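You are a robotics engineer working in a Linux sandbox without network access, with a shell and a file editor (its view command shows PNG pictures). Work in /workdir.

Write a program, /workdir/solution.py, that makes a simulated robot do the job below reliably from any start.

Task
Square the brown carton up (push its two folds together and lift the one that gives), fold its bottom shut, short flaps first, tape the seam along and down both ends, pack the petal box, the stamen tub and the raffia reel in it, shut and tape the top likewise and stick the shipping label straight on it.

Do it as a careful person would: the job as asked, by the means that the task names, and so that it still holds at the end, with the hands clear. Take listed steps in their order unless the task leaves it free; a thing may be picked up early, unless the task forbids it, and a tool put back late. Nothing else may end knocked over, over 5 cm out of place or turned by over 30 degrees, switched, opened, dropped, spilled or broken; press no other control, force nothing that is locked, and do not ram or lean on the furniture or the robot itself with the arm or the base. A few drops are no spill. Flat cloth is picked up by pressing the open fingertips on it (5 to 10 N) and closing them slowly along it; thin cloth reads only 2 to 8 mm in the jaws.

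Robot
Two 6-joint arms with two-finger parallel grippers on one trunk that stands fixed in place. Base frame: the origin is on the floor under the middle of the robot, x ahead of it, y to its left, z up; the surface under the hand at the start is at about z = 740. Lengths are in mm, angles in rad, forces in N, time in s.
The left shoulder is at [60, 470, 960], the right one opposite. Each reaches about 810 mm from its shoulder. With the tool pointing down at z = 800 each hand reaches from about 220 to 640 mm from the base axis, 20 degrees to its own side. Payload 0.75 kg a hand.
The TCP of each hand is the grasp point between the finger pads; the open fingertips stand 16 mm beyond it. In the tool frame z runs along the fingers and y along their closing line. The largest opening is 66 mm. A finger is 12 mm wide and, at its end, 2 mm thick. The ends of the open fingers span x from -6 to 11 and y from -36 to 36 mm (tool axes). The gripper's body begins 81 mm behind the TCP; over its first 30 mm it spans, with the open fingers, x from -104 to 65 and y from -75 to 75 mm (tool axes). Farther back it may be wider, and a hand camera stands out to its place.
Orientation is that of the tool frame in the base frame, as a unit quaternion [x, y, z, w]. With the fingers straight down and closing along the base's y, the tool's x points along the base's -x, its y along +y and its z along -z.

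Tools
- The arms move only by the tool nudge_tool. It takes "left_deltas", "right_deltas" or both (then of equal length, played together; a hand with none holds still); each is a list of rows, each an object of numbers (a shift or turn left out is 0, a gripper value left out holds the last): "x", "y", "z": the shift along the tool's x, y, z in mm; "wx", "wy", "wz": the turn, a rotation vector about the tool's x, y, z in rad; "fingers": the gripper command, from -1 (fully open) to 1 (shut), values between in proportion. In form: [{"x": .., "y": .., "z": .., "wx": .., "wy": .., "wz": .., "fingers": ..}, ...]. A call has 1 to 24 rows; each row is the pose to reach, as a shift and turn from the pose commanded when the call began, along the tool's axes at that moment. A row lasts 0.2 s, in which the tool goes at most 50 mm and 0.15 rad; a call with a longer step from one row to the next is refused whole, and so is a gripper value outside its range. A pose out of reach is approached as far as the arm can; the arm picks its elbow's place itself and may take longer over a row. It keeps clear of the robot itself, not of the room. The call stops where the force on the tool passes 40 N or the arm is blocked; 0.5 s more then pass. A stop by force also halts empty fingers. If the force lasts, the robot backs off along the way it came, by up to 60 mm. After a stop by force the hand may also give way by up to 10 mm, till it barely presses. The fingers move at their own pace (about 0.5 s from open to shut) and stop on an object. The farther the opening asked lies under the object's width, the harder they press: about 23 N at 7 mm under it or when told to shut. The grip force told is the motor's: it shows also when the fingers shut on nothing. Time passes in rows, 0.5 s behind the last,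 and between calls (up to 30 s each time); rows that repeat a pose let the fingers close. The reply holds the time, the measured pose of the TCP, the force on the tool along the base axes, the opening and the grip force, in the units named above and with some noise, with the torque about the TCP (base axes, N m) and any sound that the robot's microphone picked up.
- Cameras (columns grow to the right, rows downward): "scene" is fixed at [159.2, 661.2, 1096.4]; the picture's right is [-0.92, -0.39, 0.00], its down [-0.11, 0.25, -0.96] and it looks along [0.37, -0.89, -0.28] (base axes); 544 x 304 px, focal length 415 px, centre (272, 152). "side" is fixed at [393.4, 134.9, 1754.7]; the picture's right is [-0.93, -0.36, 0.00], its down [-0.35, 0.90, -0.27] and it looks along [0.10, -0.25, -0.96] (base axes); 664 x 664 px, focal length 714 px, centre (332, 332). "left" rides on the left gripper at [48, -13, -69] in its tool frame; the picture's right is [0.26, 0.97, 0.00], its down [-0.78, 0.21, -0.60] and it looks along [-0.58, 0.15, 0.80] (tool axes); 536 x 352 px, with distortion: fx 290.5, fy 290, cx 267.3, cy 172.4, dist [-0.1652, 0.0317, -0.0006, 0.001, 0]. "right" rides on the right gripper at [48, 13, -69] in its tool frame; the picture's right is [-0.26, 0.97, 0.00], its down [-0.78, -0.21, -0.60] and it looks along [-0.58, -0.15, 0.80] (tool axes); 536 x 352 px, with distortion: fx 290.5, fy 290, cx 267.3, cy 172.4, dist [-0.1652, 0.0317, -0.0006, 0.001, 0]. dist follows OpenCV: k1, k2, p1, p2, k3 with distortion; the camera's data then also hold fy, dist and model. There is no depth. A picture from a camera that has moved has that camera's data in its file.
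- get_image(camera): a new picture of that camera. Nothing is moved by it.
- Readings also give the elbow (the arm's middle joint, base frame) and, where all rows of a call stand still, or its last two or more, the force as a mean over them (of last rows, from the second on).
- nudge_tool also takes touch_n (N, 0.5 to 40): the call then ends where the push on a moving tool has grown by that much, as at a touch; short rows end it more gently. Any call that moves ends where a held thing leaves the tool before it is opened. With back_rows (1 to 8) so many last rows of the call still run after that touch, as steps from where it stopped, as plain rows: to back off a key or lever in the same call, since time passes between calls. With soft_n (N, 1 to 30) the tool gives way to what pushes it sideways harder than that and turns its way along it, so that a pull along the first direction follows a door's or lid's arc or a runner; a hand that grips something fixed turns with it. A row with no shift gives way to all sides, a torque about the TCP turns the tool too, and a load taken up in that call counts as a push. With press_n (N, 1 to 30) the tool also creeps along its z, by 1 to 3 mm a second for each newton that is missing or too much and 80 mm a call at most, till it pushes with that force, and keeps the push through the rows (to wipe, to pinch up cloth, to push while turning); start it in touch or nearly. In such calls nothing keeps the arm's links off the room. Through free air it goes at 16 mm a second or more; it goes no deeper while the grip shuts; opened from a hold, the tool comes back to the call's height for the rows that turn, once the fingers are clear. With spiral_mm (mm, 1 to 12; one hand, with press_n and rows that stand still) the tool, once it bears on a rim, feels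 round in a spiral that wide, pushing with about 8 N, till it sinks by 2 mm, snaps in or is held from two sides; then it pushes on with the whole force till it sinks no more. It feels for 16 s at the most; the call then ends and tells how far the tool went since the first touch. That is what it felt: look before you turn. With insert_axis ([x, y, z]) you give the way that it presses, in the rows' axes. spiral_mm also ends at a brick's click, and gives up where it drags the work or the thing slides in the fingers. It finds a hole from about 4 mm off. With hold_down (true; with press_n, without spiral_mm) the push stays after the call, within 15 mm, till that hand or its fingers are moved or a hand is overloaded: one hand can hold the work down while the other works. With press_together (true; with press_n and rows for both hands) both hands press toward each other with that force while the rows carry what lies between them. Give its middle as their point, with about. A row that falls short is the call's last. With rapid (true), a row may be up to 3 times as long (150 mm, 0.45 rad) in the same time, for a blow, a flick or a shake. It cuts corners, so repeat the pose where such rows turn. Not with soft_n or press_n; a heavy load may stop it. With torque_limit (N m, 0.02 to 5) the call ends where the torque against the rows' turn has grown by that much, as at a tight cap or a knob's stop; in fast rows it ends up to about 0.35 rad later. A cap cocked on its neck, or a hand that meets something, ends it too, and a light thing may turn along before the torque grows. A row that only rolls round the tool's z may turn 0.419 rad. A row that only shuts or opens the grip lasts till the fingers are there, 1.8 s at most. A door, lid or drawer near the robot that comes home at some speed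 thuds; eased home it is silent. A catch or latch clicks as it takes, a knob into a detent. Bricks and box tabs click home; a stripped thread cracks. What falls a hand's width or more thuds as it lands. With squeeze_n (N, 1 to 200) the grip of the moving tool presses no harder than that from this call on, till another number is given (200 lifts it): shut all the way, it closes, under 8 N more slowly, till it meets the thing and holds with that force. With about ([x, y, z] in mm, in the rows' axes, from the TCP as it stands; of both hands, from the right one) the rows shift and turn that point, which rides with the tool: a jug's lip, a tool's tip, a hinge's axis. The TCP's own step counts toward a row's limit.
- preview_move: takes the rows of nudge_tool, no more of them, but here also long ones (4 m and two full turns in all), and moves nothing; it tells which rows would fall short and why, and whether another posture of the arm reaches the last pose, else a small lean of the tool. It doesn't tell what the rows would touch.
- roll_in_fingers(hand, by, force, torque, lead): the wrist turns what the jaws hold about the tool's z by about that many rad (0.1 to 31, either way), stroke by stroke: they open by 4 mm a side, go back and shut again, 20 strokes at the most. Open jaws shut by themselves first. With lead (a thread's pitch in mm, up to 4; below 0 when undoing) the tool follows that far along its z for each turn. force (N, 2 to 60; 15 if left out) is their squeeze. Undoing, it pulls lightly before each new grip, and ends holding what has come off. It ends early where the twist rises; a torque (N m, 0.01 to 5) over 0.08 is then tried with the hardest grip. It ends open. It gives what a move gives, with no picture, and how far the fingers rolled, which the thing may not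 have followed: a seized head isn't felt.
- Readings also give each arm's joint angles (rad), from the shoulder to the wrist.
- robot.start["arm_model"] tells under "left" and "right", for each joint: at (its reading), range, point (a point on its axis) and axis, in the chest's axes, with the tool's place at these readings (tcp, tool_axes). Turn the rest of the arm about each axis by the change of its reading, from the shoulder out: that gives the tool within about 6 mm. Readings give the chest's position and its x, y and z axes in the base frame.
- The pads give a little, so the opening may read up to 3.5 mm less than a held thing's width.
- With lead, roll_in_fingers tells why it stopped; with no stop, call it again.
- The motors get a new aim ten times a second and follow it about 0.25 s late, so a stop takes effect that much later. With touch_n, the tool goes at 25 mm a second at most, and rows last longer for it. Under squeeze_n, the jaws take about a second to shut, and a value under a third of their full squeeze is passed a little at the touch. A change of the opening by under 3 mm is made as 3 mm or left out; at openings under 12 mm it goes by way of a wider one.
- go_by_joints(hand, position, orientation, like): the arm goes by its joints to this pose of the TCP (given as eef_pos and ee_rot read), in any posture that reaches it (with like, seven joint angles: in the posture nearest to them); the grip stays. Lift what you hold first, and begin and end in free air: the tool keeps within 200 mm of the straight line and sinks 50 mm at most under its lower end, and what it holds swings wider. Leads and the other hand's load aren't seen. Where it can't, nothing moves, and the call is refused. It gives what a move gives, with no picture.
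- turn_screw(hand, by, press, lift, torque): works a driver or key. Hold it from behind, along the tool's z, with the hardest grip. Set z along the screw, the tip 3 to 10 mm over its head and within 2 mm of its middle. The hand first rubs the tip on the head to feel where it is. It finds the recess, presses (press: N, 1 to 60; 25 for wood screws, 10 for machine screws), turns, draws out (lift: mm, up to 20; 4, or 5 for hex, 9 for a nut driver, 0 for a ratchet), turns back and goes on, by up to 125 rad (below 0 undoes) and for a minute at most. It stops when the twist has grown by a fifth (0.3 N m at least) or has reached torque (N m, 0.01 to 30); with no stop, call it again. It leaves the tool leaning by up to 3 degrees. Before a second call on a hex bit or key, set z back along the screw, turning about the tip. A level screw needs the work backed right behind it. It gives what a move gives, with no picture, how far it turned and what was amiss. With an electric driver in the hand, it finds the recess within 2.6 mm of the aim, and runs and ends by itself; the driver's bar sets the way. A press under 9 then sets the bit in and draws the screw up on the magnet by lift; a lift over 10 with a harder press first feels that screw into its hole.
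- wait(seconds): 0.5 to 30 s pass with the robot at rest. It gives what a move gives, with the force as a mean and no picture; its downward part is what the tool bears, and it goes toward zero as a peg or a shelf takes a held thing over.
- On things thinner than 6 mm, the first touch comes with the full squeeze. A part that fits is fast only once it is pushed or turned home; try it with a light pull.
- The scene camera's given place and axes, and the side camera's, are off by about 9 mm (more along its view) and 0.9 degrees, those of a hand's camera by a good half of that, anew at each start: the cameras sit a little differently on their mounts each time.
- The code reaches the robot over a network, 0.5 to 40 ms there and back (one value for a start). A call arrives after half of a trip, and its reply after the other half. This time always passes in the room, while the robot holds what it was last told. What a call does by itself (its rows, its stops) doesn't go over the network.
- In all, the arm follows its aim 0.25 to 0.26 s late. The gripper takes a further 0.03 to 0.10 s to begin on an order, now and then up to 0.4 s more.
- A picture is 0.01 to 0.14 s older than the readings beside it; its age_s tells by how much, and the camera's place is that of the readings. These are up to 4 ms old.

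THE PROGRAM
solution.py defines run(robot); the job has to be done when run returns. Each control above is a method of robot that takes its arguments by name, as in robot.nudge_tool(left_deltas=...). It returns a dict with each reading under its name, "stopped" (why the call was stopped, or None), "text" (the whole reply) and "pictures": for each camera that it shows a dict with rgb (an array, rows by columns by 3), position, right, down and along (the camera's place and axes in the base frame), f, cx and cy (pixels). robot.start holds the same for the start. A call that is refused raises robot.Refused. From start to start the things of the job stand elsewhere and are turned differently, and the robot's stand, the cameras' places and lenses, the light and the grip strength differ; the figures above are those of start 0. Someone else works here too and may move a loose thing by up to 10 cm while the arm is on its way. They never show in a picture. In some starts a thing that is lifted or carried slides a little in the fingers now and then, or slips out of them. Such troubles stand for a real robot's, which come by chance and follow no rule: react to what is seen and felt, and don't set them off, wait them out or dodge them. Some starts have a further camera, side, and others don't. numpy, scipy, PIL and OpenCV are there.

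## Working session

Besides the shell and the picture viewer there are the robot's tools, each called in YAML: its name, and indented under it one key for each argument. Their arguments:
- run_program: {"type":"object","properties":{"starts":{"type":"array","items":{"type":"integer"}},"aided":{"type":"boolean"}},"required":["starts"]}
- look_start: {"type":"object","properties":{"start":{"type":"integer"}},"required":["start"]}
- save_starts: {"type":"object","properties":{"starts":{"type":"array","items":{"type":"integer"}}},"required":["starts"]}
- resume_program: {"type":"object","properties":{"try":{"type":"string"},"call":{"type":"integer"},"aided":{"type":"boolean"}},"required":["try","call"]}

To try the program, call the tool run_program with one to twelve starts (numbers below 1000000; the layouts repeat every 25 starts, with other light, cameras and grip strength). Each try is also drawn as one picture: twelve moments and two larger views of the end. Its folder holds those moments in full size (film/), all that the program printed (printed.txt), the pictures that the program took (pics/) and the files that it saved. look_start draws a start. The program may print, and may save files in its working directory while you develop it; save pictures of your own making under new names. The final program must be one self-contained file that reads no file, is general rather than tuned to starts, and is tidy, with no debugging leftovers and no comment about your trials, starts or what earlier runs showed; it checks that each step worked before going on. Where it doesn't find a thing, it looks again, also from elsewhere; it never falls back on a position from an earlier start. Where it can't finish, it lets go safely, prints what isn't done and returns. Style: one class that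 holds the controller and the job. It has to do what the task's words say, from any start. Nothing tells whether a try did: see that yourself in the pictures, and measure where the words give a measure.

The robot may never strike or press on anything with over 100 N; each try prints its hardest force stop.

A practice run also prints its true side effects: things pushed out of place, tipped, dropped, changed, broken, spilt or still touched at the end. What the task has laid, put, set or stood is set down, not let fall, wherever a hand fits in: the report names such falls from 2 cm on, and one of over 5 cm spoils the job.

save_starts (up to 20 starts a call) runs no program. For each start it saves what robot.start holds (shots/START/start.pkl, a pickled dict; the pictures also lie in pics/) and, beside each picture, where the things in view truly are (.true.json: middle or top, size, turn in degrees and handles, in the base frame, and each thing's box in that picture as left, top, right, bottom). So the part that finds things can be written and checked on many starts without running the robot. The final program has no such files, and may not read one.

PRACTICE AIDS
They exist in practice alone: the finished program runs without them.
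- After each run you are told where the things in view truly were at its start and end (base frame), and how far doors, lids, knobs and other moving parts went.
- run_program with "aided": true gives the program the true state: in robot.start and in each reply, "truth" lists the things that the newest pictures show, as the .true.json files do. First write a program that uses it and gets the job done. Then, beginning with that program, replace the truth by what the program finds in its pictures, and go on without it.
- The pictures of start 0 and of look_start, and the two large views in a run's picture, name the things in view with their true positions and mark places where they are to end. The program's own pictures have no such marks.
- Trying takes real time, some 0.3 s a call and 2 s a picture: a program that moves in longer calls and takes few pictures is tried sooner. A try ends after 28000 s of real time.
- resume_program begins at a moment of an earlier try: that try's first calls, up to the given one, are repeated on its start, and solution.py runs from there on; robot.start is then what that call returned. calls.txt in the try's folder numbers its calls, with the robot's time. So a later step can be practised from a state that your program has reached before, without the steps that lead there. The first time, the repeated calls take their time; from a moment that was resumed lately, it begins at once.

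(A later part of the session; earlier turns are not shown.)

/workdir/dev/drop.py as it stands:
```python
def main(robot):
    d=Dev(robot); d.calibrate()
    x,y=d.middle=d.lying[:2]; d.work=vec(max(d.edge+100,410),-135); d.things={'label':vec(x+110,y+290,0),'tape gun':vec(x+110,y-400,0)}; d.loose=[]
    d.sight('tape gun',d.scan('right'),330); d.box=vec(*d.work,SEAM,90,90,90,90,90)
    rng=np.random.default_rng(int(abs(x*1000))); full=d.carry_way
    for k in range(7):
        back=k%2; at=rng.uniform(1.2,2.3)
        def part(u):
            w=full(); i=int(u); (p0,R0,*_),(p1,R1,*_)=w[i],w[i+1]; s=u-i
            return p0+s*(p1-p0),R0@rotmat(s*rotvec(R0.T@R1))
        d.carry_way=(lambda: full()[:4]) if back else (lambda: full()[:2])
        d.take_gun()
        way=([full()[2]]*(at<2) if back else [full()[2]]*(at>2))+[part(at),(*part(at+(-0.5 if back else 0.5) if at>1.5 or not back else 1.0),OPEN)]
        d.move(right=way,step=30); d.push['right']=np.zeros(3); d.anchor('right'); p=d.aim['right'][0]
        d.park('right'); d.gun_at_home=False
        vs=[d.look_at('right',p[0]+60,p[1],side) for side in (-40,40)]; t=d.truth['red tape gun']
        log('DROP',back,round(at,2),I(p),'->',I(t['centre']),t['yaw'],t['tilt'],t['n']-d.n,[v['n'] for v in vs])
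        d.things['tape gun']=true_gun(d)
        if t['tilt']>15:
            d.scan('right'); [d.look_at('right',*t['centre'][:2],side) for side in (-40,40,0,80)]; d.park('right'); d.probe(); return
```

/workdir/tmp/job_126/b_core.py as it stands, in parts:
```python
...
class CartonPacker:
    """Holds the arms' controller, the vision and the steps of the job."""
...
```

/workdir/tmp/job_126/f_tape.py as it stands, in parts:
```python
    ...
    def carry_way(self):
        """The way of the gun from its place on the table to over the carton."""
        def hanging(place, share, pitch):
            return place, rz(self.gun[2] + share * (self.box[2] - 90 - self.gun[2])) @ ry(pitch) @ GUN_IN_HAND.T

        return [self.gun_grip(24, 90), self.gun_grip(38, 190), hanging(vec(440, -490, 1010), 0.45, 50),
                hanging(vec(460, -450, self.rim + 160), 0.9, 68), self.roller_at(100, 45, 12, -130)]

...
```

```bash
cd /workdir && cat dev/job/c_goods.py && cat dev/wrap.py
```

```text
    # ------------------------------------------------------------ finding and moving the loose things

    def sight_as(self, form, name, views, radius):
        """The share of a form's outline that is found in the views near where a thing was last seen, and its place."""
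        colour, solids, (length, _, _, height), _ = form
        last, label = self.things[name], self.things['label']

        def where(x, y):
            return (np.hypot(x - last[0], y - last[1]) < radius) & ((np.hypot(x - label[0], y - label[1]) > 50) | (name not in GOODS))

        yaws = range(-180, 180, 10) if name == 'tape gun' else range(-90, 90, 10) if length else [0]
        at, score = self.spot(views, colour, solids, height, yaws, where)
        log('  spot', name, at, round(score, 2))
        if score < 0.4:
            return 0, None
        at, hits, misses = self.match(views, colour, lambda at: placed(solids, *at), [at, np.r_[at[:2], last[2]]], (6, 6, 5))
        return hits / (hits + misses) if hits > 15 else 0, at

    def sight(self, name, views, radius):
        """Measures a thing in the views and tells whether it is there; one that has been handled may have toppled."""
        form = self.forms[name]
        if name in self.handled and name in TOPPLED and len(views) > 1:
            form = THINGS[name]
            (share, at), toppled = (self.sight_as(forms[name], name, views, radius) for forms in (THINGS, TOPPLED))
            if toppled[0] > share + 0.1:
                (share, at), form = toppled, TOPPLED[name]
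        else:
            share, at = self.sight_as(form, name, views, radius)
        if share > 0.38:
            self.things[name], self.forms[name] = at, form
        return share > 0.38

    def look_at(self, hand, x, y, side=0.0, height=320.0):
        target = vec(x, y, TABLE + 30)
        return self.look_from(hand, target + rz(heading(SHOULDER[hand] - target) + side) @ vec(110, 0, height), target)

    def scan(self, hand):
        """Views of the table on a hand's side of the carton."""
        x, y = self.middle
        return [self.look_at(hand, x + ahead, y + aside, 0, 400) for ahead, aside in SCANS[hand]]

    def find(self, hand, name):
        """Looks for a thing where it was last seen, then all over that side of the table."""
        for sides in ((-40, 40), (0, 80), (-80, 20)):
            solids = THINGS[name].solids
            x, y, _ = placed((solids.min((0, 1)) + solids.max((0, 1))) / 2, *self.things[name])
            if self.sight(name, [self.look_at(hand, x, y, side) for side in sides], 130):
                return
            self.sight(name, self.scan(hand), 500)
        raise RuntimeError(f'the {name} is not to be found')

    def fixtures(self):
        """Prisms round the tape gun and the label feeder."""
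        return np.array([(*placed([x, y, 0], *self.things[name])[:2], self.things[name][2] + yaw, *size, TABLE + height)
                         for name in self.things for x, y, yaw, *size, height in FIXTURES.get(name, ())])

    def carton_prisms(self):
        """A prism round the carton, unless it is flat."""
        if self.lying is None:
            return [(*self.box[:3], END + 4, SIDE + 4, 0, self.rim + FLAP * cos(self.box[4:].min()))]
        middle, _ = lying_pose(*self.lying)
        return [(*middle[:2], self.lying[2], HINGE[0] + FLAP, END + SIDE * cos(self.lying[3]), 0, 2 * middle[2] - TABLE)] * int(self.lying[3] > 20)

    def prism(self, name, at):
        *size, height = self.forms[name].prism
        return *at, *size, TABLE + height

    def prisms(self, without=None):
        """What stands about, and last the table: rows of place, turn, half length, half width, rounding and top."""
        goods = [self.prism(name, at) for name, at in self.things.items() if name in self.loose and name != without]
        return np.array([*goods, *self.carton_prisms(), *self.fixtures(), *PLATFORM, (0, 0, 0, 999, 999, 0, TABLE - 10)])

    @staticmethod
    def room(balls, prisms):
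        """The least distance between balls (place and radius) and upright prisms."""
        x, y, yaw, length, width, rounding, top = prisms.T
        dx, dy = balls[:, :1] - x, balls[:, 1:2] - y
        beyond = np.abs([dx * cos(yaw) + dy * sin(yaw), dy * cos(yaw) - dx * sin(yaw)]) - np.array([length, width])[:, None]
        return (np.hypot(np.maximum(np.hypot(*np.maximum(beyond, 0)) - rounding, 0), np.maximum(balls[:, 2:3] - top, 0)) - balls[:, 3:]).min()

    def arm_balls(self, hand, p, R, opening=66):
        """Balls that fill the hand and the near half of the forearm."""
        q, balls = self.solve(hand, p, R, USUAL), HAND_BALLS.copy()
        balls[:, 1] -= np.sign(balls[:, 1]) * (balls[:, 2] > -70) * (66 - opening) / 2
        balls[:, :3] = p + balls[:, :3] @ R.T
        if q is None:
            return balls
        elbow, wrist = chain(hand, q)[2][2:4]
        return np.r_[balls, [(*(wrist + share * (elbow - wrist)), 33) for share in (0.12, 0.25, 0.38, 0.5)]]

    def grip_way(self, hand, name, at, azimuth, tilt):
        """From high up, by a place where the camera sees a thing between the fingers, to the grip on it."""
        p, R = vec(*at[:2], TABLE + self.forms[name].grip), tool(azimuth, tilt)
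        before = p - 95 * R[:, 2]
        return [(vec(*(before + 35 * unit(SHOULDER[hand] - before))[:2], CLEAR_HEIGHT), R), (before, R), (p, R)]

    def is_long(self, name):
        """Whether a thing has a length that the fingers must close across."""
        return self.forms[name].prism[0] > 0

    def best_grip(self, hand, name, at, tilts):
        """How good (up to 1) the best grip on a thing at a place is for reach and room, and its azimuth and tilt."""
        prisms, best = self.prisms(name), (-np.inf, None, None)
        azimuths = at[2] + np.array([0, 180]) if self.is_long(name) else heading(vec(*at[:2], 0) - SHOULDER[hand]) + np.arange(-120, 121, 20)
        for azimuth, tilt in itertools.product(sorted(azimuths, key=lambda a: abs(wrap(a - 40 * MIRROR[hand]))), tilts):
            way = self.grip_way(hand, name, at, azimuth, tilt)
            places = [a[0] + share * (b[0] - a[0]) for a, b in zip(way, way[1:]) for share in (0.35, 0.7, 1)]
            worth = min(self.ease(hand, way, USUAL) / 0.3, 1)
            if worth > best[0]:
                worth = min(worth, self.room(np.concatenate([self.arm_balls(hand, p, way[0][1]) for p in places]), prisms) / 20)
            if worth > best[0]:
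                best = worth, azimuth, tilt
            if best[0] >= 1:
                break
        return best

    def pick(self, hand, name, tilts):
        """Takes a thing after a last look at it and lifts it a little; returns the grip's azimuth and tilt, or None."""
        worth, azimuth, tilt = self.best_grip(hand, name, self.things[name], tilts)
        log(' pick', hand, name, self.things[name], round(worth, 2), azimuth, tilt)
        if worth < 0:
            return None
        planned = self.things[name]
        way = self.grip_way(hand, name, planned, azimuth, tilt)
        self.set_grip(hand, OPEN)
        self.travel(hand, *way[0])
        self.move(**{hand: way[1]})
        self.settle(2, **{hand: way[1]})
        if self.sight(name, [self.view(hand)], 40) and np.linalg.norm((self.things[name] - planned)[:2]) < 15:
            azimuth += wrap(self.things[name][2] - azimuth, 180) * self.is_long(name)
            p, R = self.grip_way(hand, name, self.things[name], azimuth, tilt)[2]
            self.settle(1.5, **{hand: (p - 60 * R[:, 2], R)})
            self.handled.add(name)
            self.move(**{hand: (p, R)}, step=12)
            self.set_grip(hand, SHUT, GENTLE)
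            self.move(**{hand: (p + 25 * UP, R)}, step=10)
            self.probe()
            if self.holds(hand):
                return azimuth, tilt
        self.set_grip(hand, OPEN)
        self.move(**{hand: way[1::-1]})
        return None

    def set_down(self, hand, p, R):
        """Lowers what a hand holds to where it should rest and on till it does, and lets go."""
        self.settle(2, **{hand: (p + 14 * UP, R)})
        self.lower(hand, 28)
        self.set_grip(hand, OPEN)

    def body(self, name, at):
        """Balls that cover the ground under one of the goods."""
        length, width, rounding, _ = self.forms[name].prism
        return np.c_[placed([[share * (length - width), 0, 20] for share in (-1, 0, 1)], *at), np.full(3, 1.3 * width + rounding)]

    def free_places(self, name, near):
        """Places on the table, nearest first, where a thing would stand well clear of the rest."""
        x, y = self.middle
        places = itertools.product(np.arange(self.edge + 40, x + 60, 20), np.arange(-30, y + 520, 20), range(-90, 90, 30) if self.is_long(name) else [0])
        for at in sorted(places, key=lambda at: np.hypot(*np.subtract(at[:2], near))):
            body = self.body(name, at)
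            if (body[:, 0] - body[:, 3]).min() > self.edge + 10 and self.room(body, self.prisms(name)[:-1]) > 20:
                yield vec(*at)

    def plan_shift(self, name, near, worth):
        """How good the left hand's best way is to move a thing to a free place, the place, and the hand's tilt.

        `worth(place)` tells how well, up to 1, a place will do.
        """
        grips = [(min(self.best_grip('left', name, self.things[name], [tilt])[0], 0.8), tilt) for tilt in LEFT_TILTS]
        best = (0.0, None, None)
        for at in self.free_places(name, near):
            most = worth(at)
            for good, tilt in grips:
                if min(good, most) > best[0]:
                    good = min(good, most, self.best_grip('left', name, at, [tilt])[0])
                    best = (good, at, tilt) if good > best[0] else best
            if best[0] >= max(grips)[0]:
                break
        return best

    def shift(self, name, at, tilt):
        """The left hand moves a thing to a place."""
        if self.pick('left', name, [tilt]) is None:
            return
        way = self.grip_way('left', name, at, self.best_grip('left', name, at, [tilt])[1], tilt)
        (start, axes), (p, R) = self.aim['left'], way[2]
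        self.move(left=(start + 70 * UP - 20 * axes[:, 2], axes), step=25)
        self.travel('left', p + 95 * UP - 20 * R[:, 2], R)
        self.move(left=(p + 25 * UP, R), step=25)
        if not self.holds('left'):
            raise RuntimeError(f'the {name} slipped out of the fingers')
        self.set_down('left', p, R)
        self.things[name] = at
        self.probe()
        self.move(left=way[1::-1])

    def survey(self):
        """Finds the things on either side of the carton and settles where it will be worked on."""
        x, y = self.middle = self.lying[:2]
        self.work = vec(max(self.edge + 100, 410), -135)
        self.things = {'label': vec(x + 110, y + 290, 0), 'tape gun': vec(x + 110, y - 400, 0),
                       **{name: vec(x - 30, y + 300, 0) for name in GOODS}}
        for hand, names in (('right', ['tape gun']), ('left', ['label', *GOODS])):
            views = self.scan(hand)
            for name in names:
                if not self.sight(name, views, 330):
                    self.find(hand, name)
            self.park(hand)
        self.flip_place = vec(self.work[0], np.clip(self.things['tape gun'][1] + 300, -200, -140))

    def leeway(self, name, at, lying):
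        """How far one of the goods at a place is from the ground that the carton and the hands need."""
        x, y, yaw, _ = lying
        ground = np.array([(*placed([0, -WIDTH / 2, 0], x, y, yaw)[:2], yaw, HINGE[0] + FLAP, (LENGTH + WIDTH) / 2, 25, 999),
                           (*self.work, 0, 0, 0, 170, 999), (*self.standing_place(), 0, 0, 0, 165, 999),
                           (*self.flip_place + (-30, 150), 0, 45, 55, 0, 999)])
        hand = np.concatenate([self.arm_balls('left', *self.folds(lying, 0, 2, 12, rise)['left'][:2], 0) for rise in (0, 30)])
        return min(self.room(self.body(name, at), ground), self.room(hand, np.array([self.prism(name, at)])) - 8)

    def clear_goods(self):
        """Moves aside those of the goods that are in the way."""
        lying = np.r_[self.squaring_place(), self.lying[2:]]
        for _ in range(6):
            plans = [(*self.plan_shift(name, self.things[name][:2], lambda at: self.leeway(name, at, lying) / 15), name)
                     for name in GOODS if self.leeway(name, self.things[name], lying) < 0]
            good, at, tilt, name = max(plans, key=lambda plan: plan[0], default=(0, None, None, None))
            if good <= 0:
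                break
            self.shift(name, at, tilt)
            self.find('left', name)
        self.park('left')

    def find_goods(self):
        self.park('right')
        for name in self.loose:
            self.find('left', name)


# ======================================================== dev wrapper (not in the final program)
import pickle, builtins, traceback, os, time
np.set_printoptions(precision=1, suppress=True, linewidth=170)
def log(*a):
    with open('out.txt','a') as f: builtins.print(*a,file=f)
def I(v): return ','.join(str(int(round(x))) for x in np.ravel(v))
class Dev(CartonPacker):
    verbose=False
    def __init__(s,robot):
        s.n=0; s.truth={}; s.has=list(robot.start['pictures']); s.note(robot.start); CartonPacker.__init__(s,robot)
    def note(s,r):
        for t in r.get('truth',[]): s.truth[t['name']]=t; t['n']=s.n
    def save(s):
        d={k:v for k,v in s.__dict__.items() if k not in('robot','reading')}; d['reading']={k:v for k,v in s.reading.items() if k!='pictures'}
        d['forms']={k:v is THINGS[k] for k,v in s.forms.items()}
        pickle.dump(d,open(f'state{s.n}.pkl','wb'))
    def call(s,name,**kw):
        r=CartonPacker.call(s,name,**kw); s.n+=1; s.note(r)
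        extra=[l for l in r['text'].split('\n') if l and not l.startswith(('left_','right_','chest','time_s','stops so far','taken')) and 'allow a turn' not in l]
        if extra: log('  TEXT',s.n,[l[:150] for l in extra])
        return r
    def show(s,hands=HANDS,more=''):
        o=f'[{s.n}]'
        for h in hands:
            p,R=s.pose(h); o+=f" {h[0]} p={I(p)} e={I(p-s.aim[h][0])} F={I(s.force(h))}"+(f" w={s.opening(h):.1f}" if s.reading[h+'_gripper_force']>1 and s.opening(h)>0.5 else '')
        log(o,more)
    def move(s,left=None,right=None,**kw):
        try: CartonPacker.move(s,left,right,**kw)
        except RuntimeError: s.show(); raise
        s.save()
        if s.verbose: s.show([h for h,w in zip(HANDS,(left,right)) if w is not None])
    def travel(s,*a,**k):
        CartonPacker.travel(s,*a,**k); s.save()
    def view(s,hand):
        v=CartonPacker.view(s,hand); v['n']=s.n; s.save()
        pickle.dump(dict(reading=s.reading,error=s.error,tone=s.table_tone,truth=s.truth),open(f'view{s.n}.pkl','wb'))
        return v
    def look(s,cam,name=None):
        pic=s.call('get_image',camera=cam)['pictures'][cam]; s.save()
        if name: cv2.imwrite(f'{name}.png',pic['rgb'][:,:,::-1])
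    def angles(s):
        T={k[13:]:t for k,t in s.truth.items() if k.startswith('brown carton') and t.get('n',0)>=s.n-2}
        g=lambda n:(f"{T[n]['now']:.0f}" if n in T else '?')
        w=[T[k]['now'] if k!='back wall' else 180-T[k]['now'] for k in('left wall','right wall','back wall') if k in T]
        t=T.get('')
        return ' '.join(['w',I(w[:1]),'B',*[g(k+' bottom flap') for k in ('front','back','left','right')],'T',*[g(k+' top flap') for k in ('front','back','left','right')],f"({I(t['centre'])} {t['yaw']:.0f} {t['tilt']})" if t else ''])
def resume(robot,run,n):
    import glob
    d=Dev.__new__(Dev); d.__dict__.update(pickle.load(open(glob.glob(f'/workdir/runs/{run}*/state{n}.pkl')[0],'rb'))); d.robot=robot
    d.forms={k:THINGS[k] if getattr(d,'forms',{}).get(k,True) else TOPPLED[k] for k in THINGS}; d.handled=getattr(d,'handled',set()); d.ripped=False
    return d
def run(robot):
    try: main(robot)
    except Exception as e: log('TRACE',repr(e),*[f'\n   {f.name}: {f.line[:110]}' for f in traceback.extract_tb(e.__traceback__)[1:] if f.name not in('move','rows','stations','call','travel')][-4:])
def _probe(s,name=None,cam='side'):
    s.look(cam if cam in s.has else 'scene',name or f'p{s.n}'); s.show(HANDS,s.angles())
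Dev.probe=_probe; Dev.has=('scene','side')
def true_gun(s):
    t=s.truth['red tape gun']; return vec(*(vec(*t['centre'][:2])+rz(t['yaw'])[:2,:2]@(44,14.7)-s.offset),t['yaw'])
def _gun(s):
    t=s.truth['red tape gun']; p,R=s.pose('right'); o=np.r_[s.offset,0]
    h=(vec(*t['handles'][0])-o-p)@R@GUN_IN_HAND; v=(vec(*t['centre'])-t['handles'][0])@R@GUN_IN_HAND
    tw=heading(v)-np.degrees(np.arctan2(18,94)); pv=np.degrees(np.arctan2(-v[2],v[0])); rol=h+ry(pv)@rz(tw)@vec(236,-31,0)
    w=(p+R@GUN_IN_HAND@rol-vec(*s.box[:2],s.rim))@rz(s.box[2])
    return f"t={s.reading['time_s']:.0f} gun h={I(h-vec(-46,-5.4,2))} tw={tw:.0f} pv={pv:.0f} roller={I(w)}"+('' if t.get('n',0)>=s.n-1 else ' STALE')
def _gprobe(s,cam='side'):
    s.look(cam if cam in s.has else 'scene',f'p{s.n}'); s.show(HANDS,_gun(s)+' '+s.angles().split('T')[1])
Dev.gprobe=_gprobe; Dev.offset=vec(-2.2,-2.8)

def brief(s):
    """truth of what is in the newest pictures, against what the program believes"""
    o=s.angles()
    for n in list(GOODS)+['shipping label','red tape gun']:
        t=s.truth.get(n)
        if t and t.get('n',0)>=s.n-2: o+=f" | {n.split()[-1]} {I(t['centre'])} {t['yaw']:.0f}"+(f" tilt {t['tilt']}" if t['tilt'] else '')
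    return o
def whole(d,first=0,last=99,quiet=True):
    if quiet: Dev.probe=Dev.gprobe=lambda s,*a,**k:None
    for k,step in enumerate(f for _,fs in d.steps() for f in fs):
        if first<=k<=last:
            try: step()
            finally:
                n=d.n; d.save(); d.look('side' if 'side' in d.has else 'scene',f'p{n}'); log(f"== {k} {(step.args[0] if hasattr(step,'args') else step).__name__} [{n}] t={d.reading['time_s']:.0f}",brief(d))
```

```bash
cd /workdir && python3 - <<'E'
s=open('dev/drop.py').read()
s=s.replace("d.carry_way=(lambda: full()[:4]) if back else (lambda: full()[:2])","Dev.carry_way=(lambda s: full()[:4]) if back else (lambda s: full()[:2])")
s=s.replace("full=d.carry_way","full=lambda: CartonPacker.carry_way(d)")
open('dev/drop.py','w').write(s)
E
bash dev/b.sh dev/drop.py; cat dev/job/c_square.py dev/job/d_stand.py
```

```text
    # ------------------------------------------------------------ squaring the carton up

    def find_tube(self):
        """Measures the carton as it lies, flat or opened."""
        for _ in range(3):
            x, y, yaw, _ = self.lying
            middle, _ = lying_pose(x, y, yaw, 50)
            views = [self.look_from('left', vec(280, middle[1] / 2 + 190, 1130), middle),
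                     self.look_from('right', vec(270, middle[1] - 80, 1200), middle)]
            guesses = [(x, y, yaw, corner) for corner in (2, 25, 50, 72)] + [(*self.spot_flat_carton(views), 2)]
            lying = self.measure(views, 'card', lying_solids, guesses, (30, 30, 10, 15), 1.1)
            if lying is not None:
                self.lying = lying
                return
            self.lying[:3] = guesses[-1][:3]
        raise RuntimeError('the carton is not to be found')

    def fold_room(self, place):
        """By how many mm the hands would reach the folds, clear of the gun and the feeder, if the carton lay at a place."""
        lying, fixtures = np.r_[place, self.lying[2:]], self.fixtures()
        away = place + rz(lying[2])[:2, 1] * LENGTH / 2 - SHOULDER['left'][:2]
        spare = min(FOLD_REACH - np.linalg.norm(away), place[0] - max(self.edge + 95, 375)) * 0.7
        if spare < -30:
            return spare
        poses = self.folds(lying, 0, 2, 12, 2)
        rim = placed([(x, y, 5) for x in (-135, 135) for y in np.linspace(-290, 120, 12)], *lying[:3])
        return min(spare, self.room(np.c_[rim, np.zeros(len(rim))], fixtures),
                   *(self.room(self.arm_balls(hand, *poses[hand][:2], 0), fixtures) - 3 * (hand == 'right') for hand in HANDS))

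    def squaring_place(self):
        """Where the carton is best squared: where it lies, if that will do."""
        if self.fold_room(self.lying[:2]) >= 0:
            return self.lying[:2]
        shifts = np.array(list(itertools.product(range(-120, 81, 10), range(-80, 141, 10))), float)
        return self.lying[:2] + max(shifts, key=lambda by: min(self.fold_room(self.lying[:2] + by), 12) - np.linalg.norm(by) / 25)

    def drag_carton(self, place):
        """The right hand's fingertips press on the flat carton and slide it to a place."""
        def way(tilt):
            R = tool(np.clip(heading(start - SHOULDER['right'][:2]), yaw - 45, yaw + 45), tilt)
            return [(*by_tip(placed([0, -40, 2 * CARD + rise], *xy, yaw), R), OPEN) for xy, rise in ((start, 120), (start, 25), (start, 0), (place, 0))]

        start, yaw = self.lying[:2], self.lying[2]
        (high, near, down, there), posture = self.easiest('right', map(way, (0, 15, 30, 45)), 0.1)
        self.travel('right', *high[:2], posture)
        self.settle(2, right=near)
        self.push['right'] = -10 * UP
        self.move(right=down, step=6)
        self.push['right'] = np.r_[6 * unit(place - start), -10]
        self.move(right=there, step=8)
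        self.back_off('right', 0, None, 120)

    def fold_pose(self, hand, place, yaw, lean, across):
        """Shut fingers with the back of one finger's end at a place, leaning toward the carton and along its fold."""
        push, ahead = MIRROR[hand] * rz(yaw)[:, 1], rz(yaw)[:, 0]
        z = unit(push * np.tan(np.radians(lean)) + ahead * np.tan(np.radians(across)) - UP)
        R = frame(z, np.cross(rz(yaw)[:, 1], z))
        return *by_tip(place + UP * 6 * abs(R[2, 0]) - 2 * push, R), SHUT

    def folds(self, lying, front, end, back=0.0, rise=0.0):
        """The poses that hold the folds while the long wall stands at `front` degrees and the short one at `end`."""
        x, y, yaw, _ = lying
        left = rz(yaw)[:, 1]
        fold = vec(x, y, TABLE) + left * LENGTH / 2
        across = next((a for a in range(0, 50, 5) if all(
            self.solve('left', *self.fold_pose('left', fold + UP * z - 15 * left, yaw, 30, a)[:2], USUAL, 0.1) is not None for z in (0, 190))), 50)
        opened = min((front + end - 2) / 70, 1.0)
        ramps = 30 + 8 * opened, 24 + 11 * opened
        heights = LENGTH * sin(front) + 2.7 - 6 * min(front / 20, 1), WIDTH * sin(end) + 3 - 7 * opened
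        runs = 0, LENGTH * cos(front) + WIDTH * cos(end)
        return {hand: self.fold_pose(hand, fold - left * run - MIRROR[hand] * left * (CARD * sin(angle) + back) + UP * (height + rise),
                                     yaw, ramp, across * (hand == 'left'))
                for hand, ramp, height, run, angle in zip(HANDS, ramps, heights, runs, (front, end))}

    def squeeze(self, left, right, down=0.0):
        """Has the hands push the folds together; the left fingertips also bear down on the table."""
        along = rz(self.lying[2])[:, 1]
        self.push = {'left': -left * along - down * UP, 'right': right * along}

    def break_open(self, rise):
        """Pushes the flat carton's folds together and lifts the right one; tells whether it gives.

        The left fingertips stay down on the table, under the crease's middle, where they can't catch in it.
        """
        def poses(end, back):
            return {**self.folds(self.lying, 0, end, back, rise), 'left': self.folds(self.lying, 0, end, back, -3)['left']}

        force, spans = 0.0, []
        self.squeeze(0, 0, 6)
        self.move(**poses(2, 2))
        for end in (2, 2, 2, 2, 2, 4, 6, 8, 11, 14, 18, 22):
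            left, right = map(self.force, HANDS)
            felt = max((left - right) @ rz(self.lying[2])[:, 1] / 2, *np.linalg.norm([left, right], axis=1) - 9)
            before, force = force, np.clip(force + min(0.7 * (26 - 1.4 * max(end - 11, 0) - felt), 8), 0, 35)
            self.squeeze(min(before, force), force, 6)
            self.move(**poses(end, 0), step=5)
            spans.append(np.linalg.norm(np.subtract(*[p + 16 * R[:, 2] for p, R in map(self.pose, HANDS)])))
            if spans[-1] < LENGTH + WIDTH * cos(end) - 15:
                break
        log(np.array(spans))
        return len(spans) == 12 and spans[-1] < spans[4] - 3

    def open_out(self, rise):
        """Opens the carton well past square, as its creases spring back, and lets it down again."""
        self.both([self.folds(self.lying, 0, 2, 12, 40), self.folds(self.lying, 0, 2, 10, 15)], step=20)
        self.settle(0.8, **self.folds(self.lying, 0, 2, 4, 2))
        if self.break_open(rise):
            for front, end, force in ((4, 24, 8), (12, 28, 5), (22, 34, 3), (30, 40, 2), (37, 48, 2), (43, 57, 2), (49, 63, 2), (54, 70, 2), (61, 78, 3)):
                self.squeeze(force, force)
                self.move(**self.folds(self.lying, front, end), step=12)
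            self.probe()
            way = [(50, 68, -3, -3), (40, 58, -4, -5), (28, 56, -5, -6), (15, 65, -5, -6), (4, 73, -4, -4), (1, 74, 25)]
        else:
            self.move(**self.folds(self.lying, 0, 4), step=8)
            way = [(0, 2, 15, 2)]
        self.squeeze(0, 0)
        for station in way:
            self.move(**self.folds(self.lying, *station), step=12)
            self.probe()
        self.move(**self.folds(self.lying, *way[-1][:2], 50, 130))
        self.anchor(*HANDS)

    def square(self):
        for attempt, rise in enumerate((0, 0, 0, -1.5, 1.5, 0, -1.5, 1.5)):
            place = self.squaring_place()
            if np.linalg.norm(place - self.lying[:2]) > 1:
                self.drag_carton(place)
            else:
                for hand, pose in self.folds(self.lying, 0, 2, 12, 170).items():
                    self.set_grip(hand, OPEN)
                    self.travel(hand, *pose[:2])
                if self.unmoved(HANDS, 'card', lying_solids, self.lying, (30, 30, 10, 1)) or attempt > 2:
                    self.open_out(rise)
            self.find_tube()
            if self.lying[3] > 40:
                return
        raise RuntimeError('the carton does not open')

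    def probe(self):
        pass

    # ------------------------------------------------------------ standing the tube on its top flaps

    def standing_place(self):
        return max(self.edge + 70, 405), -145

    def ways_up(self):
        """Ways to take the tube by its upper bottom flap and swing it, bottom up, to where `self.box` is.

        Their last two poses lead on to the place where it will be shut.
        """
        x, y, yaw, corner = self.lying
        start = vec(x, y, TABLE + CARD) + rz(yaw) @ vec(-HINGE[0], -WIDTH * cos(corner), WIDTH * sin(corner) + CARD / 2)
        end, last = self.on_box(self.hinge('right'), DOWN)[0], vec(*self.work, self.rim) - SIDE * rz(SEAM)[:, 1]
        for first, slant, early in itertools.product((15, 25, 35, 45), (10, 0, 20, 30, -8, -15, -22), (0, 0.25)):
            in_flap = frame([cos(slant), sin(slant), 0], [sin(slant), -cos(slant), 0])

            def held(hinge, facing, pitch):
                turn = rz(facing) @ ry(pitch)
                return hinge + turn @ vec(-50, 0, 0), turn @ in_flap

            p, R = held(start, yaw, 0)[0], held(start, yaw, first)[1]
            before = p - 68 * held(start, yaw, 0.6 * first)[1][:, 2]
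            swing = [held(start + moved * (end - start) + rise * UP, yaw + turned * (TURNED - 90 - yaw), pitch)
                     for moved, rise, turned, pitch in ((0.1 + early, 110, early / 2, 42), (0.3 + early, 110, 0.2 + early, 58),
                                                        (0.7 + early, 80, 0.6 + early, 75), (1, 45, 1, 91), (1, 30, 1, 91))]
            if self.room(self.arm_balls('right', before, R), PLATFORM) > 8:
                yield [(before + 120 * UP, R), (before, R, OPEN), (p, R), (p + 2.4 * first * UP, R), *swing,
                       held((end + last) / 2 + 22 * UP, (TURNED + SEAM) / 2 - 90, 91), held(last + 22 * UP, SEAM - 90, 91)]

    def take_tube(self):
        """The right hand pinches the lying tube's upper flap; returns the rest of its way."""
        for attempt in range(4):
            way, posture = self.easiest('right', self.ways_up())
            self.park('left')
            self.set_grip('right', OPEN)
            self.travel('right', *way[0], posture)
            if self.unmoved(['right'], 'card', lying_solids, self.lying, (30, 30, 10, 3)) or attempt:
                self.settle(2, right=way[1])
                self.move(right=way[2], step=12)
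                (p, R), rise = way[2], way[3][0] - way[2][0]
                slack = 50 * np.tan(np.arcsin(-R[2, 2]))
                self.set_grip('right', jaws(CARD + slack + 4))
                self.move(right=[(p + share * rise, R, jaws(CARD + (1 - share) * slack)) for share in (0.15, 0.4)], step=5)
                self.set_grip('right', SHUT)
                if self.holds('right', 1):
                    return way[3:-2]
                self.move(right=[(None, None, OPEN)] * 3 + [way[1], way[0]], step=20)
            self.find_tube()
        raise RuntimeError('the carton\'s flap is not to be had')

    def stand_up(self):
        """Stands the tube bottom up, unless a mishap has left it so; the right hand keeps hold of its flap."""
        if self.lying is None:
            return
        self.box = vec(*self.standing_place(), TURNED, 74, 0, 0, 0, 0)
        self.move(right=self.take_tube(), step=18, turn=5)
        self.anchor('right')
        self.probe()
        if not (self.holds('right', 1) and self.lower('right', 40)):
            raise RuntimeError('the carton does not stand')
        self.lying = None
        self.probe()

    def find_fallen_tube(self):
        """Finds the tube, lying or standing, after it has got away from the hand."""
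        target = (lying_pose(*self.lying)[0] + vec(*self.standing_place(), TABLE + 100)) / 2
        views = [self.look_from(hand, target + 1.15 * place, target) for hand in HANDS for place in BOX_VIEWS[hand]]
        self.park(*HANDS)
        grid, share = self.plan_view(views, 'card', TABLE + 90)
        inside = (np.nan_to_num(share) > 0.85) & (np.linalg.norm(grid - target[:2], axis=-1) < 300)
        middle = grid[inside].mean(0) if inside.any() else target[:2]
        lying = self.match(views, 'card', lying_solids, [(*(middle + 30 * rz(yaw)[:2, 1]), yaw, 70) for yaw in range(-75, 76, 25)], (30, 30, 10, 10))
        standing = self.match(views, 'card', self.box_solids, [(*middle, yaw, 72, 0, 0, 0, 0) for yaw in range(-50, 121, 20)], (25, 25, 8, 10, 3, 3, 3, 3))
        self.lying, self.box = (lying[0] if lying[1] - lying[2] > standing[1] - standing[2] else None), standing[0]

    def lower(self, hand, most, stride=4.0):
        """Lowers a hand till what it holds rests on something; tells whether it does."""
        p, R = self.aim[hand]
        lags = []
        for depth in np.arange(stride, most + stride, stride):
            self.move(**{hand: (p - depth * UP, R)})
            lags.append(self.lag(hand))
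            if lags[-1] > min(lags) + 3.5:
                break
        log('  lags', np.array(lags))
        self.move(**{hand: (self.aim[hand][0] + (lags[-1] - min(lags) - 1) * UP, R)})
        self.anchor(hand)
        return lags[-1] > min(lags) + 3.5

    def box_solids(self, box):
        """The standing carton; `box` holds its place, turn and corner, and the flaps to the right, far, left and near."""
        below = np.full(4, 0.0 if self.rim > TABLE + FLAP + HINGE[0] else 90.0)
        return vec(*box[:2], self.rim - HINGE[0]) + carton_plates(box[3], np.r_[box[4:], below]) @ rz(box[2]).T

    def find_box(self, hand):
        """Measures the standing carton and its upper flaps; if it isn't there, looks again from farther off."""
        middle, guesses = vec(*self.box[:2], self.rim - 30), [self.box]
        stiff = self.rim < TABLE + FLAP + HINGE[0] or self.box[4:].min() > 85
        spread = np.r_[25, 25, 8, 2 if stiff else 10, np.where(self.box[4:] > 85, 0.5, 12)]
        for away in (np.eye(3), 1.15 * rz(20), 1.15 * rz(-20)):
            views = [self.look_from(hand, middle + away @ place, middle) for place in BOX_VIEWS[hand]]
            box = self.measure(views, 'card', self.box_solids, guesses, spread, 1.1)
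            if box is not None:
                self.box = box
                return
            guesses = [self.box + np.r_[0, 0, turn, np.zeros(5)] for turn in range(-80, 81, 20)]
        raise RuntimeError('the carton is not to be found')

    def note_pinch(self):
        """Measures the carton and works out where the right hand holds its long flap."""
        if not self.holds('right', 1):
            raise RuntimeError('the carton slipped out of the fingers')
        self.find_box('left')
        p, R = self.aim['right']
        _, across, up = R[:, 1] @ rz(self.box[2])
        self.box[LONG_FLAP['right']] = np.degrees(np.arctan(-up / across))
        origin, turn, _ = self.on_box(self.hinge('right'), rx(-self.box[LONG_FLAP['right']]))
        self.pinch['right'] = (p - origin) @ turn, turn.T @ R
        log('  pinch', self.pinch['right'][0], np.degrees(rotvec(self.pinch['right'][1] @ DOWN.T)))
        self.probe()

    def pinch_will_do(self):
        """Whether the right hand holds its flap well inside the edge and leaves the left hand room at the near end."""
        place, R = self.pinch['right']
        return 42 < place[2] < 68 and (place - 90 * R[:, 2])[0] > -24

    def carry_box(self, place, yaw):
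        """The right hand brings the carton to a place by its long flap and keeps hold; open below, it is lifted."""
        lift = 22 * (self.rim > TABLE + FLAP + HINGE[0])
        for attempt in range(3):
            if self.holds('right', 1) and not self.pinch_will_do():
                self.back_off('right', 70, jaws(30), 60)
            if not self.holds('right', 1):
                self.take_flap('right', 10, 58, tool(0, 15))
            start, way = self.box[:3].copy(), []
            if np.linalg.norm(start[:2] - place) < 12 + 4 * attempt and abs(start[2] - yaw) < 6:
                return
            for share in np.linspace(0, 1, 7):
                self.box[:3] = start + share * (vec(*place, yaw) - start)
                p, R, _ = self.flap_pinch('right', self.box[LONG_FLAP['right']])
                way.append((p + lift * UP, R))
            self.move(right=way, step=15, turn=5)
            self.anchor('right')
            if lift:
                self.lower('right', 30)
            self.note_pinch()
        raise RuntimeError('the carton does not follow the hand')
```

run_program:
  starts: [0]
  aided: true

```text
start 0: the program ran to its end; ended at 160 s after 155 calls; force stops 0; side effects: none; picture: runs/128_start0/film.png
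truly, at the start (base frame, mm): brown carton middle [514.0, -193.0, 742.0], turned -102.0 degrees; petal box middle [454.0, 122.0, 760.0], turned -87.0 degrees; brown carton inside top [471.0, -183.0, 828.0], turned -102.0 degrees; stamen tub middle [497.0, 229.0, 769.0], turned -86.0 degrees; raffia reel middle [535.0, 112.0, 765.0], turned -92.0 degrees; shipping label middle [615.0, 104.0, 815.0], turned -88.0 degrees; brown carton front bottom flap middle [423.0, -173.0, 742.0], turned to 0.0 degrees (shut 90.0, open 0.0); brown carton left bottom flap middle [434.0, -139.0, 749.0], turned to 0.0 degrees (shut 90.0, open 0.0); brown carton back bottom flap middle [387.0, -339.0, 752.0], turned to 0.0 degrees (shut 90.0, open 0.0); brown carton left wall middle [522.0, -158.0, 749.0], turned to 2.0 degrees (shut 90.0, open 0.0); brown carton right bottom flap middle [383.0, -374.0, 745.0], turned to -0.0 degrees (shut 90.0, open 0.0); brown carton back wall middle [478.0, -359.0, 752.0], turned to 178.0 degrees (shut 90.0, open 0.0); brown carton left top flap middle [610.0, -177.0, 749.0], turned to 0.0 degrees (shut 90.0, open 0.0); brown carton front top flap middle [606.0, -212.0, 742.0], turned to 0.0 degrees (shut 90.0, open 0.0); brown carton back top flap middle [570.0, -379.0, 752.0], turned to 0.0 degrees (shut 90.0, open 0.0); label feeder middle [641.0, 105.0, 777.0], turned -88.0 degrees
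truly, at the end (base frame, mm): brown carton middle [511.0, -168.0, 746.0], turned -104.0 degrees; petal box middle [454.0, 122.0, 760.0], turned -87.0 degrees; brown carton inside top [467.0, -160.0, 833.0], turned -104.0 degrees; stamen tub middle [497.0, 229.0, 769.0], turned -86.0 degrees; raffia reel middle [535.0, 112.0, 765.0], turned -92.0 degrees; shipping label middle [615.0, 104.0, 815.0], turned -88.0 degrees; red tape gun middle [341.0, -468.0, 770.0], turned -23.0 degrees; brown carton right top flap middle [547.0, -389.0, 742.0], turned to 0.0 degrees (shut 90.0, open 0.0); brown carton back top flap middle [559.0, -356.0, 750.0], turned to 0.3 degrees (shut 90.0, open 0.0); brown carton right wall middle [460.0, -367.0, 742.0], turned to 2.0 degrees (shut 90.0, open 0.0); brown carton back wall middle [468.0, -333.0, 750.0], turned to 178.0 degrees (shut 90.0, open 0.0)
truly, parts that move: brown carton front bottom flap turns from 90 (shut) to 0 (open) degrees: 0 at the start, 0 to 0.2 on the way, 0.2 at the end; brown carton left bottom flap turns from 90 (shut) to 0 (open) degrees: 0 at the start, 0 to 0.3 on the way, 0.1 at the end; brown carton back bottom flap turns from 90 (shut) to 0 (open) degrees: 0 at the start, 0 to 0.3 on the way, 0.3 at the end; brown carton left wall turns from 90 (shut) to 0 (open) degrees: 2 at the start, 2 to 2 on the way, 2 at the end; brown carton right bottom flap turns from 90 (shut) to 0 (open) degrees: -0 at the start, -0 to 0.1 on the way, 0.1 at the end; brown carton back wall turns from 90 (shut) to 0 (open) degrees: 178 at the start, 178 to 178 on the way, 178 at the end; brown carton left top flap turns from 90 (shut) to 0 (open) degrees: 0 at the start, 0 to 0.3 on the way, 0.1 at the end; brown carton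 front top flap turns from 90 (shut) to 0 (open) degrees: 0 at the start, 0 to 0.2 on the way, 0.2 at the end
```

```bash
cd /workdir && grep -E "DROP|TRACE|^   |TEXT" runs/128_start0/out.txt | head -40; cat dev/job/e_close.py dev/job/g_flip.py
```

```text
DROP 0 1.2 479,-513,999 -> 460,-479,775 -23.0 5 0 [85, 88]
DROP 1 1.61 408,-476,968 -> 341,-468,770 -23.0 1 0 [107, 110]
TRACE RuntimeError('the tape gun is not to be found') 
   main: d.take_gun() 
   take_gun: self.find('right', 'tape gun') 
   find: raise RuntimeError(f'the {name} is not to be found')

    # ------------------------------------------------------------ folding an end shut

    def on_box(self, place, R, grip=None):
        """A waypoint given in the carton's frame: from the middle of its rim, x along the seam."""
        turn = rz(self.box[2])
        return vec(*self.box[:2], self.rim) + turn @ place, turn @ R, grip

    def bear(self, hand, force):
        """Has the hand's next moves exert a force, given in the carton's frame."""
        self.push[hand] = rz(self.box[2]) @ force

    def hinge(self, hand):
        """The middle of the hinge of the long flap on a hand's side."""
        return -MIRROR[hand] * vec(WIDTH * cos(self.box[3]), WIDTH * sin(self.box[3]) + CARD, 0) / 2

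    def square_frame(self, hand):
        """Sets the carton's frame to where it will be once it has come square behind the wall that a hand holds."""
        before = self.hinge(hand)
        self.box[3] = 90
        self.box[:2] += (rz(self.box[2]) @ (before - self.hinge(hand)))[:2]

    def flap_pinch(self, hand, angle, back=0.0, grip=None):
        """The pose that holds the long flap on a hand's side while it is folded in by an angle."""
        turn, (place, R) = rx(-MIRROR[hand] * angle), self.pinch[hand]
        return self.on_box(self.hinge(hand) + turn @ (place - back * R[:, 2]), turn @ R, grip)

    def take_flap(self, hand, along, height, R):
        """Pinches the long flap on a hand's side."""
        for _ in range(3):
            self.find_box(hand)
            self.pinch[hand] = vec(along, 0, height), R
            angle = self.box[LONG_FLAP[hand]]
            p, axes, _ = self.flap_pinch(hand, angle, 65)
            self.hover(hand, p, axes, self.rim + 190)
            self.settle(2, **{hand: (p, axes, jaws(44))})
            self.move(**{hand: self.flap_pinch(hand, angle)}, step=12)
            self.set_grip(hand, SHUT)
            if self.holds(hand, 1):
                return
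            self.back_off(hand, 65, jaws(44), 90)
        raise RuntimeError('a long flap is not to be had')

    def on_short_flap(self, end, angle, across, R, gap=3.0):
        """Shut fingers on the far (1) or near (-1) short flap; they follow its arc and then go straight down.

        Returns the waypoint and the force that it takes.
        """
        inward, radius = vec(-end * cos(angle), 0, -sin(angle)), min(68, 58 / max(sin(angle), 0.1))
        place = vec(end * (END - radius * sin(angle)), across, radius * cos(angle) - CARD) - (gap + CARD / 2) * inward
        return self.on_box(*by_tip(place, R), SHUT), (1 + max(angle, 0) / 25) * inward

    def press_short_flap(self, hand, end, last, stance):
        """Folds a short flap in with a fingertip; `stance(angle)` tells where across it and with what axes.

        The other hand holds its long flap aside till the short one is past, and then against it, which squares the carton.
        """
        start, other = self.box[SHORT_FLAP[end]], OTHER[hand]

        def guide(angle):
            self.box[LONG_FLAP[other]] = np.interp(angle, (20, 40), (-5, 3))
            return {other: self.flap_pinch(other, self.box[LONG_FLAP[other]])}

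        self.move(**guide(start), step=6)
        (p, R, _), _ = self.on_short_flap(end, start, *stance(start), 30)
        self.hover(hand, p, R, self.rim + 170)
        self.settle(2, **{hand: (p, R, SHUT)})
        for angle in np.linspace(last, start + 8, int((last - start) / 15) + 1)[::-1]:
            waypoint, force = self.on_short_flap(end, angle, *stance(angle))
            self.bear(hand, force)
            self.move(**{hand: waypoint}, **guide(angle), step=8)
            self.probe()
            if self.lag(hand) > 30 or self.force(hand)[2] > 28:
                raise RuntimeError('a short flap does not go down')

    def crease(self, end, across, R):
        """The left hand folds a short flap well in, so that it stays half down."""
        self.press_short_flap('left', end, 102, lambda angle: (across, R))
        self.push['left'] = np.zeros(3)
        way = [self.on_short_flap(end, angle, across, R, gap)[0] for angle, gap in ((75, 3), (50, 3), (35, 15))]
        p, R, _ = way[-1]
        self.move(left=way + [(p - 70 * R[:, 2] + 70 * UP, R)], step=20)
        self.anchor('left')
        self.box[SHORT_FLAP[end]] = 48

    def hold_far_flap(self):
        """The right hand draws the far short flap over and keeps it down."""
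        def stance(angle):
            share = np.clip((angle - 10) / 50, 0, 1)
            return 18 * share - 30, tool(90, 30 - 25 * share)

        self.press_short_flap('right', 1, 96, stance)

    def astride(self, y, z, roll, finger, opening=66.0, x=-74.0):
        """The left hand astride its long flap from the near end, by its inner (-1) or outer (1) fingertip."""
        R = tool(-5, 63, roll)
        place = vec(x, y, z) + (finger + 1) / 2 * opening * R[0, 1] * vec(1, 0, 0)
        return self.on_box(*by_tip(place, R, finger * (opening / 2 + 1)), jaws(opening))

    def on_long_flap(self, side, along, angle, R, gap=3.0):
        """Shut fingers on the outer face of the left (1) or right (-1) long flap."""
        place = vec(along, side * SIDE, 0) + rx(side * angle) @ vec(0, side * (CARD / 2 + gap), 68 - angle / 10)
        return self.on_box(*by_tip(place, R), SHUT)

    def press_long_flap(self, side, along, R, *stations):
        """The right hand folds a long flap in, through stations of angle and force."""
        for angle, force in stations:
            self.bear('right', -force * vec(0, side * cos(angle), sin(angle)))
            self.move(right=self.on_long_flap(side, along, angle, R), step=8)
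            self.probe()

    def check_flat(self, hand):
        if self.lag(hand) > 12:
            raise RuntimeError('a long flap does not go down')

    def lean_left_flap(self):
        """The left hand's inner finger keeps the near flap down while the outer one leans the long flap over it."""
        self.set_grip('left', OPEN)
        for y, z, roll, opening, x, force in ((40, 56, 0, 66, -74, 0), (36, 25, 0, 66, -80, 3), (30, 1, 0, 66, -90, 8),
                                              (26, -3, 35, 66, -92, 13), (24, -4, 62, 66, -92, 16), (24, -4, 72, 56, -92, 16),
                                              (24, -4, 76, 45, -92, 16), (24, -4, 78, 34, -92, 16), (24, -4, 78, 23, -92, 15)):
            self.bear('left', -force * UP)
            self.move(left=self.astride(y, z, roll, -1, opening, x), step=8, turn=5)
        self.probe()

    def flatten_left_flap(self):
        """The right hand takes the leaning flap over and presses it flat; the left one then holds it and its wall."""
        p, R = self.aim['right']
        self.push['right'] = np.zeros(3)
        self.move(right=(p + 65 * UP, R), step=15)
        self.settle(2, right=self.on_long_flap(1, 30, 68, R, 22))
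        self.press_long_flap(1, 30, R, (68, 4))
        self.push['left'] = np.zeros(3)
        self.move(left=[self.astride(24, 0, 78, -1, 30, -94), self.astride(24, 3, 78, -1, 32, -108), self.astride(24, 7, 78, -1, 32, -134)], step=8)
        self.probe()
        self.press_long_flap(1, 30, R, (80, 7), (90, 14))
        self.check_flat('right')
        self.move(left=[self.astride(30, 45, 70, -1, 50, -125), self.astride(42, 45, -20, -1, 66, -80)], step=20)
        self.settle(2, left=self.astride(42, 14, -20, -1))
        self.move(left=self.astride(32, 13, -20, -1), step=6)
        self.probe()
        self.bear('left', -16 * UP)
        self.move(left=self.astride(32, 6, -20, -1), step=4)
        self.probe()
        self.back_off('right', 0, None, 150)

    def fold_right_flap(self):
        """The right hand pushes its long flap over, against the left hand's outer finger behind the other wall."""
        R = tool(90, 40)
        p, axes, _ = self.on_long_flap(-1, -42, self.box[LONG_FLAP['right']], R, 25)
        self.move(right=(p + (self.rim + 150 - p[2]) * UP, axes))
        self.settle(2, right=(p, axes))
        self.press_long_flap(-1, -42, R, (15, 2), (40, 3), (65, 6), (82, 9), (90, 13))
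        self.check_flat('right')

    def span_seam(self):
        """The left hand opens across the seam and holds both long flaps down."""
        self.bear('left', -14 * UP)
        self.move(left=[self.astride(28, 6, 4, -1, opening) for opening in (66, 55, 44, 33, 22, 11, 0, 0)]
                  + [self.astride(30, 6, -8, 1, opening) for opening in (0, 11, 22, 33, 44, 56, 56)], turn=5)
        self.probe()
        self.bear('left', -24 * UP)
        self.move(left=self.astride(29, 6, 0, 1, 56), turn=4)
        self.back_off('right', 0, None, 150)
        self.check_flat('left')
        self.box[4:] = 90

    def stiffen(self):
        """Creases the short flap at the blunt corner, which keeps the tube square from then on."""
        if self.holds('right', 1):
            self.note_pinch()
        self.carry_box(self.standing_place(), TURNED)
        self.square_frame('right')
        self.crease(1, -66, tool(230, 58))
        self.box[3] = 80
        self.note_pinch()

    def fold_shut(self):
        """Folds the short flaps and then the long ones; the left hand ends holding the seam down."""
        self.carry_box(self.work, SEAM)
        self.square_frame('right')
        self.crease(-1, -58, tool(-35, 48))
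        self.take_flap('left', -88, 62, tool(0, 62))
        self.box[LONG_FLAP['right']] = -3
        self.back_off('right', 70, jaws(30), 60)
        self.square_frame('left')
        self.hold_far_flap()
        self.lean_left_flap()
        self.flatten_left_flap()
        self.fold_right_flap()
        self.span_seam()
        self.probe()

    # ------------------------------------------------------------ turning the carton over

    def clamp(self, x, height, roll, tilt, gap):
        """Both hands' open fingertips on the long walls, rolled about the line between them."""
        half = SIDE + CARD / 2 + gap + 6 * cos(tilt)
        return {hand: self.on_box(*by_tip(vec(x, -MIRROR[hand] * half, TABLE + height - self.rim), ry(roll) @ tool(90 * MIRROR[hand], tilt)), jaws(50))
                for hand in HANDS}

    def quarter_turn(self, start, lifted, end):
        """Lifts the carton between the pads' ends, which grip only while level, rolls it a quarter and sets it down."""
        self.settle(1.5, **self.clamp(*start, 90, 90, 7))
        self.move(**self.clamp(*start, 90, 90, 0), step=4)
        for hand in HANDS:
            self.bear(hand, vec(0, 15 * MIRROR[hand], 0))
        self.move(**self.clamp(*start, 90, 90, -1))
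        self.both([self.clamp(*lifted, roll, 90, -1) for roll in (90, 60, 30, 0)] + [self.clamp(end[0], end[1] + 15, 0, 84, -1)], step=12, turn=6)
        self.probe()
        self.move(**self.clamp(*end, 0, 84, -1), step=4)
        self.probe()
        self.push = {hand: np.zeros(3) for hand in HANDS}
        self.move(**self.clamp(*end, 0, 84, 12), step=8)
        self.anchor(*HANDS)

    def turn_over(self):
        """Turns the carton onto its end wall and from there onto its bottom, midway between the goods and the gun."""
        self.place_box(self.flip_place, 4)
        for hand, pose in self.clamp(0, 290, 90, 90, 50).items():
            self.travel(hand, *pose[:2], vec(0, 0, 1, 2, 1, -1))
        self.move(**self.clamp(0, 160, 90, 90, 25))
        self.quarter_turn((0, 145), (-10, 215), (-35, 123))
        self.both([self.clamp(-20, 160, 0, 90, 16), self.clamp(0, 160, 90, 90, 16)])
        self.quarter_turn((0, 156), (-20, 200), (-32, 78))
        self.both([self.clamp(-32, 130, 0, 70, 30), self.clamp(-32, 270, 0, 50, 60)], step=20)
        self.anchor(*HANDS)
        self.rim = TABLE + 2 * HINGE[0] + CARD / 2
        self.box[3:] = 90, 0, 0, 0, 0
```

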